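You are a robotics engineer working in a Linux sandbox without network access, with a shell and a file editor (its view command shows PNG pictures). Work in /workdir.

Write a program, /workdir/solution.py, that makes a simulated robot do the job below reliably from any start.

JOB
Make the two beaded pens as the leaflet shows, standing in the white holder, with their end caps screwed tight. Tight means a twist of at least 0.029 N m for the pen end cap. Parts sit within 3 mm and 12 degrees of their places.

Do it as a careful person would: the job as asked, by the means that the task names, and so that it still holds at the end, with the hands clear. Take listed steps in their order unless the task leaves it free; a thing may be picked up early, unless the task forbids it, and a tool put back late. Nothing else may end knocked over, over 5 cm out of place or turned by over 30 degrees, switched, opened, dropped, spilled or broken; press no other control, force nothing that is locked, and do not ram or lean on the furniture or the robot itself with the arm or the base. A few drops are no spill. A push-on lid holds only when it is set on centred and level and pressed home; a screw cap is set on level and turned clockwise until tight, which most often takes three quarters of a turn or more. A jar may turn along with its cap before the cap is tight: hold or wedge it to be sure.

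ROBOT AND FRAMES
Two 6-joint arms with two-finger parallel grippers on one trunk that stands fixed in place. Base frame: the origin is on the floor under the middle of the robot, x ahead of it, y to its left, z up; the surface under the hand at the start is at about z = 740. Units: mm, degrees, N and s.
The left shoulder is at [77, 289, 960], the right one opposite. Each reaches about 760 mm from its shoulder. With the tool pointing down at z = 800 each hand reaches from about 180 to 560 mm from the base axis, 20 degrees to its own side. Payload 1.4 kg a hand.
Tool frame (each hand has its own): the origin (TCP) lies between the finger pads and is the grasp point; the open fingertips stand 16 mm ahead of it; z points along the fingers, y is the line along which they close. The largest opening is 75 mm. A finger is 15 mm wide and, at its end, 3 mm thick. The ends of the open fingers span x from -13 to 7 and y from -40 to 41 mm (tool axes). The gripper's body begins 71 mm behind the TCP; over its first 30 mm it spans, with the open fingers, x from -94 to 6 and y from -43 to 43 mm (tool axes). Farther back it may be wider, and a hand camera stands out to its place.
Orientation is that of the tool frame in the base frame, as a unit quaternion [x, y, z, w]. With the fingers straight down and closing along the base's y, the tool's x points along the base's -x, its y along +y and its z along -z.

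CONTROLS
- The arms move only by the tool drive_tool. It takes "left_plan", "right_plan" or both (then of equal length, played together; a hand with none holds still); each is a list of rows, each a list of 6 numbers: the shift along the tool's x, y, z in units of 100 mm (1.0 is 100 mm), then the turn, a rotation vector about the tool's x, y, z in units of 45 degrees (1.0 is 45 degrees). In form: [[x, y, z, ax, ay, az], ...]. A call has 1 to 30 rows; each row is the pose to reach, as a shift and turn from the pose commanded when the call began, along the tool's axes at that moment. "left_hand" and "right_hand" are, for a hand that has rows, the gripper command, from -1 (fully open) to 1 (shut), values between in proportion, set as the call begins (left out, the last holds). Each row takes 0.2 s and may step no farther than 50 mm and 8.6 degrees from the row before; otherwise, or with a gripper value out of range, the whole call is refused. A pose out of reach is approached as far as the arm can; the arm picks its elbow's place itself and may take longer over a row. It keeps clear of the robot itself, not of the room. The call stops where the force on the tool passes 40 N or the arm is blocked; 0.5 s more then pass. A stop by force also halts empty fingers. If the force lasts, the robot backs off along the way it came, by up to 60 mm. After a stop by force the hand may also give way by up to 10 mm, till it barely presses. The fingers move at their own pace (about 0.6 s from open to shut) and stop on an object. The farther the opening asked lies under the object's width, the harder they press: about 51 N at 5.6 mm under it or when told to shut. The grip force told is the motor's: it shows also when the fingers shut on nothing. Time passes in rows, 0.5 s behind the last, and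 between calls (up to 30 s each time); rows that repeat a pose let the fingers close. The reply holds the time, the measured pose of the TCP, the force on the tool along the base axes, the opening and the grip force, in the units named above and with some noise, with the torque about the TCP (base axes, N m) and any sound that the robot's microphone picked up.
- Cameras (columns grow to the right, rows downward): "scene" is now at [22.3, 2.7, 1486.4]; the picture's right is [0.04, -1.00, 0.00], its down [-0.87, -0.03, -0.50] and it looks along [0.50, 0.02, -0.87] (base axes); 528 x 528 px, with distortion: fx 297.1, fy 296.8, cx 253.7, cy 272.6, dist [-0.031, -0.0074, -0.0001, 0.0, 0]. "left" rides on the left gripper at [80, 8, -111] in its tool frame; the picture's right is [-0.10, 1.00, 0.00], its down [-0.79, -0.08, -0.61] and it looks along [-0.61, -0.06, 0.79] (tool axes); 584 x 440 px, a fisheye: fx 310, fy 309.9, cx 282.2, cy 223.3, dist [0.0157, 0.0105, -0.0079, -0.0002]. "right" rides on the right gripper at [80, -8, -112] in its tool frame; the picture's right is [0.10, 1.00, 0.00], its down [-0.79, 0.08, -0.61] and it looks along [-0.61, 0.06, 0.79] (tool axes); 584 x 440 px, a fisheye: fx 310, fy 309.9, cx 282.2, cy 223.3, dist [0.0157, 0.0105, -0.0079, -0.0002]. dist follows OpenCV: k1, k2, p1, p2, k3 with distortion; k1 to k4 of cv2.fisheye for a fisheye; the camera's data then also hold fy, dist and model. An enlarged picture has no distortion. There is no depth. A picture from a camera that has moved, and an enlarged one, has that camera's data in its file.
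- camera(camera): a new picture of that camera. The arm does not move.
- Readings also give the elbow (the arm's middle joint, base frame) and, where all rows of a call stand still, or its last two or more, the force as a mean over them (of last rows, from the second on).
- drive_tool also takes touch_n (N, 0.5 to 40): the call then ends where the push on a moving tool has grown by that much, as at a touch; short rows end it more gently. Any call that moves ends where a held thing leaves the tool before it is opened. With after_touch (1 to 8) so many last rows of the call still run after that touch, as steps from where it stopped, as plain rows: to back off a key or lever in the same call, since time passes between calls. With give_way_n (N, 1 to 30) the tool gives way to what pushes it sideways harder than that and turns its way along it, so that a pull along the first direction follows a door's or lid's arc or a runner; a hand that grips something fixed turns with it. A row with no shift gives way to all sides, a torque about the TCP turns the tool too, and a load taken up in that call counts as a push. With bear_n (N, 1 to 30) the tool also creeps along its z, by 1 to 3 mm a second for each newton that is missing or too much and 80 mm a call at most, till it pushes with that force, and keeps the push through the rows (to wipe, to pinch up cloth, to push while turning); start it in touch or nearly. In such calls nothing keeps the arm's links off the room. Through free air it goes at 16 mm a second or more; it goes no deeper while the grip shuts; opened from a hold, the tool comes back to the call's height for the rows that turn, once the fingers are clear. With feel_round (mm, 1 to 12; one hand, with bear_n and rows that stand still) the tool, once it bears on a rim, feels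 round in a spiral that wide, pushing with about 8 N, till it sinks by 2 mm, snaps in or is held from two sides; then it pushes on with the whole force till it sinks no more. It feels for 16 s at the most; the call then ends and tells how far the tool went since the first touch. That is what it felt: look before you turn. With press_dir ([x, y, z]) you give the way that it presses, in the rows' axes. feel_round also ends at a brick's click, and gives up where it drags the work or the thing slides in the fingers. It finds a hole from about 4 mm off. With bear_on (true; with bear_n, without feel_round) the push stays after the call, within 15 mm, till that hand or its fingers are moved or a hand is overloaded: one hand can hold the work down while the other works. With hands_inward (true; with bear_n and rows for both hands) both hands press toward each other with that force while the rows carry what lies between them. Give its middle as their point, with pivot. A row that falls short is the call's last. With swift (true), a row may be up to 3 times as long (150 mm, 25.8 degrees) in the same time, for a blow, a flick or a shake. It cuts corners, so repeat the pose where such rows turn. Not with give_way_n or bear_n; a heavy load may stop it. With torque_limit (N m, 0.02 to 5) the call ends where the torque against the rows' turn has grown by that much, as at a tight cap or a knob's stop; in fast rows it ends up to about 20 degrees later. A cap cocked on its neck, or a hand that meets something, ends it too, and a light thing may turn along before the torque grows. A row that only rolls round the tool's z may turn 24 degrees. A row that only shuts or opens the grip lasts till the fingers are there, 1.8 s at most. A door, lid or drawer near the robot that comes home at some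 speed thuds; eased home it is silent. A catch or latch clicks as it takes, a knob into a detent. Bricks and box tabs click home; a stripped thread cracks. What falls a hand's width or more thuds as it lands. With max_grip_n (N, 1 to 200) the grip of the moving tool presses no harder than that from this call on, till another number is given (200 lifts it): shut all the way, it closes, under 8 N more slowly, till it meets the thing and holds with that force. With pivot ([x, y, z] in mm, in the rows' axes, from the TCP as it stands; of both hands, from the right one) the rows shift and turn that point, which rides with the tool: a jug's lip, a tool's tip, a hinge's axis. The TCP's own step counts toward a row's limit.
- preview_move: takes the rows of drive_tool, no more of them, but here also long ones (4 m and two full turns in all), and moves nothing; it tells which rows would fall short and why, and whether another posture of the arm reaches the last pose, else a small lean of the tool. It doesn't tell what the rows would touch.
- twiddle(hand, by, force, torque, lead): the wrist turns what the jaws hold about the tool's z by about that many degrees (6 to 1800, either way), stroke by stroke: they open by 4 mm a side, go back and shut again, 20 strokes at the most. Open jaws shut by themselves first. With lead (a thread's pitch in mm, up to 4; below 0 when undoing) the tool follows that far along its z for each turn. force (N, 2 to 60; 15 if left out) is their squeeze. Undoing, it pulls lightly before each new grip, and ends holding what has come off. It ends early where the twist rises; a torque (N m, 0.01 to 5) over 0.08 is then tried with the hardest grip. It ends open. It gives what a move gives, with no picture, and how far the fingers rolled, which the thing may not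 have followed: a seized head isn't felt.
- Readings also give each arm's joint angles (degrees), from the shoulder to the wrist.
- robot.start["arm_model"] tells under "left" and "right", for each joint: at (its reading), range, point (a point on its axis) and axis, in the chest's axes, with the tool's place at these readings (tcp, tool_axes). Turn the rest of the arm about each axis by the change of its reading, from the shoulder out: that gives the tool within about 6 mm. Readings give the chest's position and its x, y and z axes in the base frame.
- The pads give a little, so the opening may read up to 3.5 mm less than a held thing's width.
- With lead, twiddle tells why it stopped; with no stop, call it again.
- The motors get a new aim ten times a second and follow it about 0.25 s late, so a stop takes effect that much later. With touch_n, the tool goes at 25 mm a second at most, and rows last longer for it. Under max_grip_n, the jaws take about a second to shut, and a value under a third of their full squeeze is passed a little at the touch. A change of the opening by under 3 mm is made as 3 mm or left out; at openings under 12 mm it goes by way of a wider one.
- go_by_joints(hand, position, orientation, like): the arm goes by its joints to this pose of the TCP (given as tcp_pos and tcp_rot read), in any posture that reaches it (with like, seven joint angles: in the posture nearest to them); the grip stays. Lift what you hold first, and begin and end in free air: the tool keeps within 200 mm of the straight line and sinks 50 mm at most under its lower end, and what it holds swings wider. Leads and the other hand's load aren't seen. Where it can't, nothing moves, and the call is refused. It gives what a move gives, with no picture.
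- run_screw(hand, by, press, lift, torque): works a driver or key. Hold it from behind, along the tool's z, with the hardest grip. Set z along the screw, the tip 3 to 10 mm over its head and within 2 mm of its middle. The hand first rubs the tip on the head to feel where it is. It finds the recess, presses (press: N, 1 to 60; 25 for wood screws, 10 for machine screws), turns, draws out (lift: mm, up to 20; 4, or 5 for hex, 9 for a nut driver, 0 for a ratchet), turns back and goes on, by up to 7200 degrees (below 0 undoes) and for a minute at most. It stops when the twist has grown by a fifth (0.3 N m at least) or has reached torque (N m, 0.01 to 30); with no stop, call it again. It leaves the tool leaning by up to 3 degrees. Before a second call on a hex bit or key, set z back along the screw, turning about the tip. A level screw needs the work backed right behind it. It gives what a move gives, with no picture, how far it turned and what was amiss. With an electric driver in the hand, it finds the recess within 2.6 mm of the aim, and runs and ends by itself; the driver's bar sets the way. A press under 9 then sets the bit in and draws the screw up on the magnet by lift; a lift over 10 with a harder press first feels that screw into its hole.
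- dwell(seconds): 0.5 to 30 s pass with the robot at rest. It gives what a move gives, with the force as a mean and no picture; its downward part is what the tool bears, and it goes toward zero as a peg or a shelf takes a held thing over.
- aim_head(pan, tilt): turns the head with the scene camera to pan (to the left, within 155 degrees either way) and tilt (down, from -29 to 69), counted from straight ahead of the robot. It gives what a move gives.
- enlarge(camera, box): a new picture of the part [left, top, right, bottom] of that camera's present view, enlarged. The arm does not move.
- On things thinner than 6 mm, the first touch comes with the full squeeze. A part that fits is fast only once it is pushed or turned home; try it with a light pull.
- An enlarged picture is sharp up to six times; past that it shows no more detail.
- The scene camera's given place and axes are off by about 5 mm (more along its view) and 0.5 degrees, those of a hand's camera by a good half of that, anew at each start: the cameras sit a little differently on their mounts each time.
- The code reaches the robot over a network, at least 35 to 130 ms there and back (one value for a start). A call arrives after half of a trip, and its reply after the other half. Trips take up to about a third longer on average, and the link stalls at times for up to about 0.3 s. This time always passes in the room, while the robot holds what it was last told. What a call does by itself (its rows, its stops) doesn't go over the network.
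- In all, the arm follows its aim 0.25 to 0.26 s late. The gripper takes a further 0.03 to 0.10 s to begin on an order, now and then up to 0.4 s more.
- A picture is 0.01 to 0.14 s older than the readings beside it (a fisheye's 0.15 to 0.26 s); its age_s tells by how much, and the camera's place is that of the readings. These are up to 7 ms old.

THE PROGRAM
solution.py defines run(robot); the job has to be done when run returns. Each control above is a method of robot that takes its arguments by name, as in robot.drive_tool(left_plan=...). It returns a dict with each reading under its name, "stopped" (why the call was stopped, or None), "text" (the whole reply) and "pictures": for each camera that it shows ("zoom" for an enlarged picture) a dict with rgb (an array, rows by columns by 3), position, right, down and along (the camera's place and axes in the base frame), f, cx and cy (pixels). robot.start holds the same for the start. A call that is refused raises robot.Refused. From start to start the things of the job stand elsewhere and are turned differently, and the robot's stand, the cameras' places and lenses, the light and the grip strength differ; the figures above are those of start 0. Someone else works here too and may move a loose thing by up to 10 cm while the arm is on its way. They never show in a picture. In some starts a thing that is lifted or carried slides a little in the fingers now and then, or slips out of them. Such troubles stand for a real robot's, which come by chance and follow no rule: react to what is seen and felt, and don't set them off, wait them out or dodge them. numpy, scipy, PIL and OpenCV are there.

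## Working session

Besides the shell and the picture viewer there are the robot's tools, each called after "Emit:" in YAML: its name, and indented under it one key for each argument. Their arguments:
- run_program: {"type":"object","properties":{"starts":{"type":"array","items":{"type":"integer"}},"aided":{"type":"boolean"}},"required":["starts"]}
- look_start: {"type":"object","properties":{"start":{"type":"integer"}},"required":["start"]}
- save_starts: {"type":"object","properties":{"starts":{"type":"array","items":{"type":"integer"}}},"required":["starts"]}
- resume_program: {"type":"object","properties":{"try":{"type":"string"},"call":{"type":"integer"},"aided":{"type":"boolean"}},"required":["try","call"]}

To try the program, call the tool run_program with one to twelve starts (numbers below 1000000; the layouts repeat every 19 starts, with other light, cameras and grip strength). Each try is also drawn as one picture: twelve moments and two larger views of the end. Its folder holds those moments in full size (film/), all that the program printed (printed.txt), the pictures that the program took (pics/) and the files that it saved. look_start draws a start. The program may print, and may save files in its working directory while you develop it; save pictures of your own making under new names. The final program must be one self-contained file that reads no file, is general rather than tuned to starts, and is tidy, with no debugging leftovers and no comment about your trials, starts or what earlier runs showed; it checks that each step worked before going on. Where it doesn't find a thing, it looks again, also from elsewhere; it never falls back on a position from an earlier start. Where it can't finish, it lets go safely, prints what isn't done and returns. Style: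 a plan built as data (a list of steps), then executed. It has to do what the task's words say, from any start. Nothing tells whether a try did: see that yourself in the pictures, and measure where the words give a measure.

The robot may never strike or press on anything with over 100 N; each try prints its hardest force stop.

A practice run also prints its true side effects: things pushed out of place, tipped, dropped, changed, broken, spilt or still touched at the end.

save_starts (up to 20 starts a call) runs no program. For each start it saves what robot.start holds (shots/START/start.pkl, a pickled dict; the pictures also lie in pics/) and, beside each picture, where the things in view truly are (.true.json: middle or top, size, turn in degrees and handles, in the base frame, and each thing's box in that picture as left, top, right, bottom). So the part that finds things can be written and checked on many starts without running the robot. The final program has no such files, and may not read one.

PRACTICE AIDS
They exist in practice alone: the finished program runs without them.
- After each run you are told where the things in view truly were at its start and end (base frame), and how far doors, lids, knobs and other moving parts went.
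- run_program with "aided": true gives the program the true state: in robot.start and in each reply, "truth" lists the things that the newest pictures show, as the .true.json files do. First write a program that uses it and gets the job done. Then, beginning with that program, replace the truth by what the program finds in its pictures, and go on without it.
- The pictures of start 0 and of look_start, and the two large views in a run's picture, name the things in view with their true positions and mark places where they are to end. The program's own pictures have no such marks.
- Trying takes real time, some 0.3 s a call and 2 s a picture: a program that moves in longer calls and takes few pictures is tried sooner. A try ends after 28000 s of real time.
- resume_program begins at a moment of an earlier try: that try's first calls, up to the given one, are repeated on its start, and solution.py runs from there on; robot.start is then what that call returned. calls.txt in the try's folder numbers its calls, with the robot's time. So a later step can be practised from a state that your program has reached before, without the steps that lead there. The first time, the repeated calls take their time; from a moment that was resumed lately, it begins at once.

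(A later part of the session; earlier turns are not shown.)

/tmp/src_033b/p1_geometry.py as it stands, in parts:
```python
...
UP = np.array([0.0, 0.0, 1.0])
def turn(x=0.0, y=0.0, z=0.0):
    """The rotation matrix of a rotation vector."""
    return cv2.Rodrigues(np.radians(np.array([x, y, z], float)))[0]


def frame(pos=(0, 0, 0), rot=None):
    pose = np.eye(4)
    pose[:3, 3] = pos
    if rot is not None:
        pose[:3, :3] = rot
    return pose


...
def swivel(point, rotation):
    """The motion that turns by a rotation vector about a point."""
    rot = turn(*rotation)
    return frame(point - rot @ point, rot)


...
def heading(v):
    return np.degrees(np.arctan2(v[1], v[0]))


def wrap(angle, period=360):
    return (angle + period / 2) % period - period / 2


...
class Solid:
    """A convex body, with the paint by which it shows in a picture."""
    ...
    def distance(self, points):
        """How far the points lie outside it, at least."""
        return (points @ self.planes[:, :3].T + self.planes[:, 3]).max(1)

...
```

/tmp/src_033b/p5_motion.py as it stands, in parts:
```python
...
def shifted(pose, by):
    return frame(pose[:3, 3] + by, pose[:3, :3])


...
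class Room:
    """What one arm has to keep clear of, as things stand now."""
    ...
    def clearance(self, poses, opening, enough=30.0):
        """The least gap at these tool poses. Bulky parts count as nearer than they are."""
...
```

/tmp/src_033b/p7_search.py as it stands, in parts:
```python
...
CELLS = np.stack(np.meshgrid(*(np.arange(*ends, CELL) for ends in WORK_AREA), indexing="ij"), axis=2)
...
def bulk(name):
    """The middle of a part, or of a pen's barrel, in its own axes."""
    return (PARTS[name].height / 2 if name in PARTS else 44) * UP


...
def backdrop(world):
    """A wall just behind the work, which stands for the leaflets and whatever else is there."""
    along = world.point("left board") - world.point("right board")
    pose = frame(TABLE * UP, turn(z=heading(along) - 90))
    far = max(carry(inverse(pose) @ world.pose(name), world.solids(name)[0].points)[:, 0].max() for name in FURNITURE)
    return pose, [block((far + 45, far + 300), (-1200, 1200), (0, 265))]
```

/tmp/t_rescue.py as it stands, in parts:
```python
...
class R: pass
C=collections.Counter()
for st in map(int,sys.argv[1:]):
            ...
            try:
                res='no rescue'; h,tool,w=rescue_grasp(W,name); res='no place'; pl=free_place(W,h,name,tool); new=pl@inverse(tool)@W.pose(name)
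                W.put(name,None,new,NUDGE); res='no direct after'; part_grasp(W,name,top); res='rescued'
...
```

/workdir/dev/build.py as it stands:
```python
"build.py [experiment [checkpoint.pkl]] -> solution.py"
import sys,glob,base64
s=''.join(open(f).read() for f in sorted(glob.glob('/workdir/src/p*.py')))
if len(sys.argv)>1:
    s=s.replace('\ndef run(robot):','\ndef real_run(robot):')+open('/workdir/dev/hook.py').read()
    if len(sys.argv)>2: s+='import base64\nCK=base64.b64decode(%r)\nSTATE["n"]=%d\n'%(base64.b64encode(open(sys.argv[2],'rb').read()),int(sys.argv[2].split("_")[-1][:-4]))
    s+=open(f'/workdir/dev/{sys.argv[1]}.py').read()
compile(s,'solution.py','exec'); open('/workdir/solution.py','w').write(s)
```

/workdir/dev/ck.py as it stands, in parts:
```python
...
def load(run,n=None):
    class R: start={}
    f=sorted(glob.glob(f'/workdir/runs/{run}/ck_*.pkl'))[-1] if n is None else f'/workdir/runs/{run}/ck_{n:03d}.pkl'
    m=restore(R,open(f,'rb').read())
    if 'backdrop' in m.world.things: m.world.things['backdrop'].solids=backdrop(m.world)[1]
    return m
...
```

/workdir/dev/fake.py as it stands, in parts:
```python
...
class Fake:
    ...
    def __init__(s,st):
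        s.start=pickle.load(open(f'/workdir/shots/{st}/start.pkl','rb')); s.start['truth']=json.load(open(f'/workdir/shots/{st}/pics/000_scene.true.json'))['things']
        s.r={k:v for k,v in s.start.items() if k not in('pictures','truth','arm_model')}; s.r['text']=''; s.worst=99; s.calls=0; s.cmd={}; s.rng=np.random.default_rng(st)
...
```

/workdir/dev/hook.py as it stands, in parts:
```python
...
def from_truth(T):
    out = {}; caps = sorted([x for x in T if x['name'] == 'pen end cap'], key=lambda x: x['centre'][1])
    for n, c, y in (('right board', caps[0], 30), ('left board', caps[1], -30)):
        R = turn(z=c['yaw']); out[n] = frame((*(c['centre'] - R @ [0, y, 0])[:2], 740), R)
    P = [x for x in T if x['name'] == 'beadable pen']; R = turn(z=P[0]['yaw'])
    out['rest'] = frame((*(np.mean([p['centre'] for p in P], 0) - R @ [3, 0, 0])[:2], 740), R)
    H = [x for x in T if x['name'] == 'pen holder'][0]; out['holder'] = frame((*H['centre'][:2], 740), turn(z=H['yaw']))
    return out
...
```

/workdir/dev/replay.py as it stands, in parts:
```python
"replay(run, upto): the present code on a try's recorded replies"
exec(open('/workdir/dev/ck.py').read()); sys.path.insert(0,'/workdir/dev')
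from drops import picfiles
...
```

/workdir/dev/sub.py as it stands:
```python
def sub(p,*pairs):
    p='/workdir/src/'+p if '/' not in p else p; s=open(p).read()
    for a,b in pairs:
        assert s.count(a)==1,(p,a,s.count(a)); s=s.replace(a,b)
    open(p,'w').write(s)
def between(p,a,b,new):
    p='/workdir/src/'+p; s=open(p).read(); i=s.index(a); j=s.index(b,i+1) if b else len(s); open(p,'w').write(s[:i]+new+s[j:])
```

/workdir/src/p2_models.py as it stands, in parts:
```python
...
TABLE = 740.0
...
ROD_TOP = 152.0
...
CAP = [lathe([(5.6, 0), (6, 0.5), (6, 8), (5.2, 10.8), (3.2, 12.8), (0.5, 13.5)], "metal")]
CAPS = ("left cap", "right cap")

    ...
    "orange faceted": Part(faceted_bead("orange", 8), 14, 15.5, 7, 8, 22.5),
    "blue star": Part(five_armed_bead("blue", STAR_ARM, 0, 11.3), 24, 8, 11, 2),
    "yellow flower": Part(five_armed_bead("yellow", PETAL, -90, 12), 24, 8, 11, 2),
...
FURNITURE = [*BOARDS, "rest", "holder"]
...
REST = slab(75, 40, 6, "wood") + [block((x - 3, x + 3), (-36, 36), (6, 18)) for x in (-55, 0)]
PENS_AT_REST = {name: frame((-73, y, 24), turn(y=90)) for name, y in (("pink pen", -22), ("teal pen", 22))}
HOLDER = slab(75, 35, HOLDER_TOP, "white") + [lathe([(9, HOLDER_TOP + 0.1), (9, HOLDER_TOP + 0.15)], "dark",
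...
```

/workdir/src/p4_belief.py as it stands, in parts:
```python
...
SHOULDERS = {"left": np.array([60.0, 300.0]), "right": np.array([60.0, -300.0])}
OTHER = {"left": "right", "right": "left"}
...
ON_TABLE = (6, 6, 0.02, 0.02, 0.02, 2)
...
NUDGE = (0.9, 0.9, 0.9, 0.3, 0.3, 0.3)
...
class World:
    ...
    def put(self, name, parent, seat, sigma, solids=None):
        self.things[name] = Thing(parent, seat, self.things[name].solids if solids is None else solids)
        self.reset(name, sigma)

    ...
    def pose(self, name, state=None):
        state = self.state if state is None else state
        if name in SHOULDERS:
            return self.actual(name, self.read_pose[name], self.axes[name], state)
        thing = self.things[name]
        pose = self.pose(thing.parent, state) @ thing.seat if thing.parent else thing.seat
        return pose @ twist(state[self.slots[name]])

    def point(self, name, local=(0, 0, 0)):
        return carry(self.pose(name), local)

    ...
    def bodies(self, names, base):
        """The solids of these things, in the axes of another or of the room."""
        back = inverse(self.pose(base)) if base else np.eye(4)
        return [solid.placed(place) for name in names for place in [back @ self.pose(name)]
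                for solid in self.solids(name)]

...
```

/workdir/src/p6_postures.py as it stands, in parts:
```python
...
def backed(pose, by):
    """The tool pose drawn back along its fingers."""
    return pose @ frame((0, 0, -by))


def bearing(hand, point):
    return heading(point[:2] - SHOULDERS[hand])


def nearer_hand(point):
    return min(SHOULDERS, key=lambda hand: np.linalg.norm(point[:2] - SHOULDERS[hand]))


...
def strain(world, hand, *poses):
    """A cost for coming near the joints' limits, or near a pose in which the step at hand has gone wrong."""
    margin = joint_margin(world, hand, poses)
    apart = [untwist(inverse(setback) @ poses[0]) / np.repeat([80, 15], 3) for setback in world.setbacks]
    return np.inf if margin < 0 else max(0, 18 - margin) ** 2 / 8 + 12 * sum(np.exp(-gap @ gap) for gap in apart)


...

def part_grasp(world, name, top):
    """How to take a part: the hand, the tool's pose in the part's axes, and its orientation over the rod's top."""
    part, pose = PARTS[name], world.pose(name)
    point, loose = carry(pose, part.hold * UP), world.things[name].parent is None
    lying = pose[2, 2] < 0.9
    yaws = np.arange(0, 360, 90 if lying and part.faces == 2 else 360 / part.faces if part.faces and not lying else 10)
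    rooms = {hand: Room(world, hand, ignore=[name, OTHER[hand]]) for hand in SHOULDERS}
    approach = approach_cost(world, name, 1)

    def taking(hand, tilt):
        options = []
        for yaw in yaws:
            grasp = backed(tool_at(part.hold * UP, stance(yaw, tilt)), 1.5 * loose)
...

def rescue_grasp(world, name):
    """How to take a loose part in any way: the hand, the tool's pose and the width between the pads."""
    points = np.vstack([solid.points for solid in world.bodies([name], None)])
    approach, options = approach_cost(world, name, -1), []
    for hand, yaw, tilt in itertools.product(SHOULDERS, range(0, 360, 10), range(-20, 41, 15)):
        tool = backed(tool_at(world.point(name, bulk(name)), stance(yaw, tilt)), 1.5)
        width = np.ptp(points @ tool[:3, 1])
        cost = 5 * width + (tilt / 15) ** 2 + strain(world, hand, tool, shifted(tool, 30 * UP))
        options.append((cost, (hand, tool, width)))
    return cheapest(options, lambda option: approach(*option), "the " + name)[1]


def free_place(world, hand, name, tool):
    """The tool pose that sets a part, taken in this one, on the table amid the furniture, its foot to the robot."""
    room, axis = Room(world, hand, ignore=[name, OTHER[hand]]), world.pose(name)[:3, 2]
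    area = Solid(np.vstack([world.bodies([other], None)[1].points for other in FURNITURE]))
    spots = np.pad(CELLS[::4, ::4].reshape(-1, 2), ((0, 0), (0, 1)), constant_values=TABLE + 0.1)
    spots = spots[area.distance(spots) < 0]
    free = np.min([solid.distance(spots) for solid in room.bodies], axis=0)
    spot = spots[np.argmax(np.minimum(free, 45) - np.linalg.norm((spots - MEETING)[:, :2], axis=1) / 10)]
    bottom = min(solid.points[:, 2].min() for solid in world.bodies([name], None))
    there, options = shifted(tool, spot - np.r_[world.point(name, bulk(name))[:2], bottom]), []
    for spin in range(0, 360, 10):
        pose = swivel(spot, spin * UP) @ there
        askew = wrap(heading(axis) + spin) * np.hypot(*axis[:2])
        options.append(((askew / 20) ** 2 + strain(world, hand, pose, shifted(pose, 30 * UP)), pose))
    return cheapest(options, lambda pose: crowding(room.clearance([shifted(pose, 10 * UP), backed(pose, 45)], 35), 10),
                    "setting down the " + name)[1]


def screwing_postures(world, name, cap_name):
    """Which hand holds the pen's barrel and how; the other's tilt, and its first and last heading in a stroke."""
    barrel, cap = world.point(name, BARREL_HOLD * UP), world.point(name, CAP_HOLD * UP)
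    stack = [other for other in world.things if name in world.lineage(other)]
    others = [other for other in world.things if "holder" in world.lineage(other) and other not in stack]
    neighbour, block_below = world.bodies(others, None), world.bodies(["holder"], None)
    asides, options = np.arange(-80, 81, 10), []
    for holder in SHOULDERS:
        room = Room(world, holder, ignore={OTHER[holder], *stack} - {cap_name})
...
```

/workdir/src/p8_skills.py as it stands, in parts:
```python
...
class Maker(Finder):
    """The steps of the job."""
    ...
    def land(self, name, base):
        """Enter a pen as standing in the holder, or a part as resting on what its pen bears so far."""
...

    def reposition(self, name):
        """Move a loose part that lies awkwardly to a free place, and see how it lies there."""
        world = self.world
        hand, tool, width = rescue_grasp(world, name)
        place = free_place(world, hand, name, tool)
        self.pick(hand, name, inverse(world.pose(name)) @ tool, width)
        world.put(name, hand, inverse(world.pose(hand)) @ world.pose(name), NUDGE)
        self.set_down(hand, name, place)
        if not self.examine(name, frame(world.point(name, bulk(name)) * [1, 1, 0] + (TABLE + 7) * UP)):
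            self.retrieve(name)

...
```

```bash
cd /workdir; cat > /tmp/t_r2.py <<'EOF'
exec(open('/workdir/dev/ck.py').read())
class R: pass
for st,name,pn,pos,hd,rot0 in [(12,'right cap','teal pen',(414.35,8.31,746.1),33,turn(y=90)),(5,'left cap','pink pen',(449.63,-50.24,746.1),19,turn(y=90)),(8,'blue star','teal pen',(384.68,-111.99,744.9),19,turn(z=90)@turn(x=90))]:
    r=R(); r.start=pickle.load(open(f'/workdir/shots/{st}/start.pkl','rb')); T=json.load(open(f'/workdir/shots/{st}/pics/000_scene.true.json'))['things']
    m=Maker(r); W=m.world
    for n,p in from_truth(T).items(): W.put(n,None,p,ON_TABLE)
    p,so=backdrop(W); W.put('backdrop',None,p,np.zeros(6),so); m.land('pink pen','holder'); m.land(pn,'holder')
    W.put(name,None,frame(pos,turn(z=hd)@rot0),NUDGE); top=W.point(pn,ROD_TOP*UP); print(st,name,top,W.pose(name)[:3,2])
    _ch=cheapest; out=[]
    def cheapest(o,f,what=None):
        r=_ch(o,f,what); out.append((round(min(c for c,_ in o)),round(r[0])) if min(c for c,_ in o)<1e9 else 'joint'); return r
    try: part_grasp(W,name,top)
    except Trouble: pass
    cheapest=_ch
    order=sorted([(((tilt - 33) / 7) ** 2 + 40 * (hand != nearer_hand(W.point(name))), (hand, tilt)) for hand in SHOULDERS for tilt in [*range(24, 58, 3), 63, 70, 77, 84]],key=lambda p:p[0])
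    for k,(c,o) in enumerate(order):
        if o[1]>50: print('  ',o,out[2*k],out[2*k+1])
EOF
python3 /tmp/t_r2.py
```

```text
12 right cap [503.63  60.73 898.  ] [0.84 0.54 0.  ]
   ('left', 51) (6, 900) (0, 0)
   ('left', 54) (6, 900) (0, 0)
   ('left', 57) (6, 900) (0, 0)
   ('left', 63) (6, 900) (0, 0)
   ('left', 70) (6, 900) (0, 0)
   ('left', 77) (6, 900) (0, 0)
   ('right', 51) joint (0, 0)
   ('right', 54) joint (0, 0)
   ('right', 57) joint (0, 0)
   ('left', 84) (6, 900) (0, 0)
   ('right', 63) joint (0, 0)
   ('right', 70) joint (0, 0)
   ('right', 77) joint (0, 0)
   ('right', 84) joint (0, 0)
5 left cap [493.37  76.82 898.  ] [0.95 0.33 0.  ]
   ('right', 51) joint (0, 0)
   ('right', 54) joint (0, 0)
   ('right', 57) joint (0, 0)
   ('right', 63) joint (0, 0)
   ('right', 70) joint (0, 0)
   ('right', 77) joint (0, 0)
   ('left', 51) joint (0, 0)
   ('left', 54) (19, 900) (0, 0)
   ('left', 57) (5, 900) (0, 0)
   ('right', 84) (32, 900) (0, 0)
   ('left', 63) (4, 900) (0, 0)
   ('left', 70) (4, 900) (0, 0)
   ('left', 77) (4, 900) (0, 0)
   ('left', 84) (4, 900) (1, 1)
8 blue star [590.61 -92.57 898.  ] [0.95 0.33 0.  ]
   ('right', 51) joint (0, 0)
   ('right', 54) joint (0, 0)
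   ('right', 57) joint (0, 0)
   ('right', 63) joint (0, 0)
   ('right', 70) (20, 900) (0, 0)
   ('right', 77) (0, 900) (0, 0)
   ('left', 51) (20, 900) (6, 6)
   ('left', 54) (14, 900) (0, 0)
   ('left', 57) (10, 900) (0, 0)
   ('right', 84) (0, 900) (0, 0)
   ('left', 63) (15, 900) (0, 0)
   ('left', 70) (28, 900) (0, 0)
   ('left', 77) (47, 900) (0, 0)
   ('left', 84) joint (0, 0)
```

```bash
cd /workdir; python3 - <<'EOF'
exec(open('/workdir/dev/sub.py').read())
between('p6_postures.py','def free_place(','def screwing_postures(','''def free_place(world, hand, name, tool, top):
    """A tool pose that sets a part, taken in this one, down amid the furniture so that it can be taken for the rod."""
    room, trial = Room(world, hand, ignore=[name, OTHER[hand]]), copy.deepcopy(world)
    area = Solid(np.vstack([world.bodies([other], None)[1].points for other in FURNITURE]))
    spots = np.pad(CELLS[::8, ::8].reshape(-1, 2), ((0, 0), (0, 1)), constant_values=TABLE + 0.1)
    spots = spots[area.distance(spots) < 15]
    free = np.min([solid.distance(spots) for solid in room.bodies], axis=0)
    bottom = min(solid.points[:, 2].min() for solid in world.bodies([name], None))
    base, axis = np.r_[world.point(name, bulk(name))[:2], bottom], world.pose(name)[:3, 2]
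    options = []
    for spot, gap in zip(spots[free > 20], free[free > 20]):
        ways = [(spin, swivel(spot, spin * UP) @ frame(spot - base)) for spin in range(0, 360, 15)]
        options.append(min(((wrap(heading(axis) + spin - bearing(nearer_hand(spot), spot)) * np.hypot(*axis[:2]) / 25) ** 2
                            + spot[0] / 8 - min(gap, 45) + strain(world, hand, way @ tool), spin, way)
                           for spin, way in ways)[::2])

    def further_cost(way):
        trial.put(name, None, way @ world.pose(name), NUDGE)
        gap = room.clearance([shifted(way @ tool, 10 * UP), backed(way @ tool, 45)], 35)
        return 0 if gap > 6 and takeable(trial, name, top) else np.inf

    return cheapest(options, further_cost, "setting down the " + name)[1] @ tool


''')
sub('p6_postures.py',('''def rescue_grasp(''','''def takeable(world, name, top):
    try:
        return bool(part_grasp(world, name, top))
    except Trouble:
        return False


def rescue_grasp('''))
sub('p8_skills.py',('''            try:
                part_grasp(world, name, top)
            except Trouble:
                self.reposition(name)
''','''            if not takeable(world, name, top):
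                self.reposition(name, top)
'''),('def reposition(self, name):','def reposition(self, name, top):'),('free_place(world, hand, name, tool)','free_place(world, hand, name, tool, top)'))
EOF
sed -i "s/pl=free_place(W,h,name,tool);/t0=time.time(); pl=free_place(W,h,name,tool,top); TT.append(round(time.time()-t0));/; s/^C=collections.Counter()/C=collections.Counter(); TT=[]/" /tmp/t_rescue.py; echo 'print(TT)' >> /tmp/t_rescue.py
(timeout 570 python3 /tmp/t_rescue.py 0 1 2 3 4 5 6 7 8 9 > /tmp/f1.txt 2>&1 & timeout 570 python3 /tmp/t_rescue.py 10 11 12 13 14 15 16 17 18 > /tmp/f2.txt 2>&1; wait); cat /tmp/f1.txt /tmp/f2.txt | cut -c1-200 | grep -v "'direct'\|'rescued'"
```

```text
0 right cap [482.58 -47.56 746.8 ] 0 no rescue [482.58 -47.56 740.05] 0
2 beige faceted [529.21  62.68 747.05] 0 no rescue [529.21  62.68 740.05] 0
2 green round [513.93  52.82 787.55] -111 no rescue [516.4   59.37 787.55] -111
4 pink round [567.    -6.39 787.54] -6 no rescue [561.67  -5.86 783.04] -6
4 right cap [ 551.81 -114.65  746.05] 179 no rescue [ 558.56 -114.74  746.05] 179
7 green round [567.99  14.06 787.55] -93 no rescue [568.35  21.05 787.55] -93
8 right cap [579.33 -87.51 786.8 ] 0 no rescue [579.33 -87.51 780.05] 0
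('beige faceted', 'no rescue') 1
('green round', 'no rescue') 2
('pink round', 'no rescue') 1
('right cap', 'no rescue') 3
[1, 0, 2, 0, 1, 0, 1, 1, 2, 0, 2, 1, 2, 0, 0, 2, 1, 2, 0, 1, 2, 1, 1, 3, 2, 4, 0, 1, 2, 1, 1, 3, 1, 0, 3, 0, 1, 2, 1, 1, 2, 1]
13 right cap [584.35  19.2  786.05] 11 no rescue [577.73  17.93 786.05] 11
16 green round [487.04  79.2  787.55] 21 no rescue [480.5   76.71 787.55] 21
('green round', 'no rescue') 1
('right cap', 'no rescue') 1
[2, 2, 1, 2, 1, 2, 1, 2, 2, 2, 1, 2, 0, 1, 1, 1, 1, 2, 0, 1, 2, 3, 3, 1, 3, 2, 1, 2, 1, 1, 1, 2, 1]
```

```bash
cd /workdir; python3 dev/build.py x13; cp -r src /tmp/src_034
```

```text
(no output)
```

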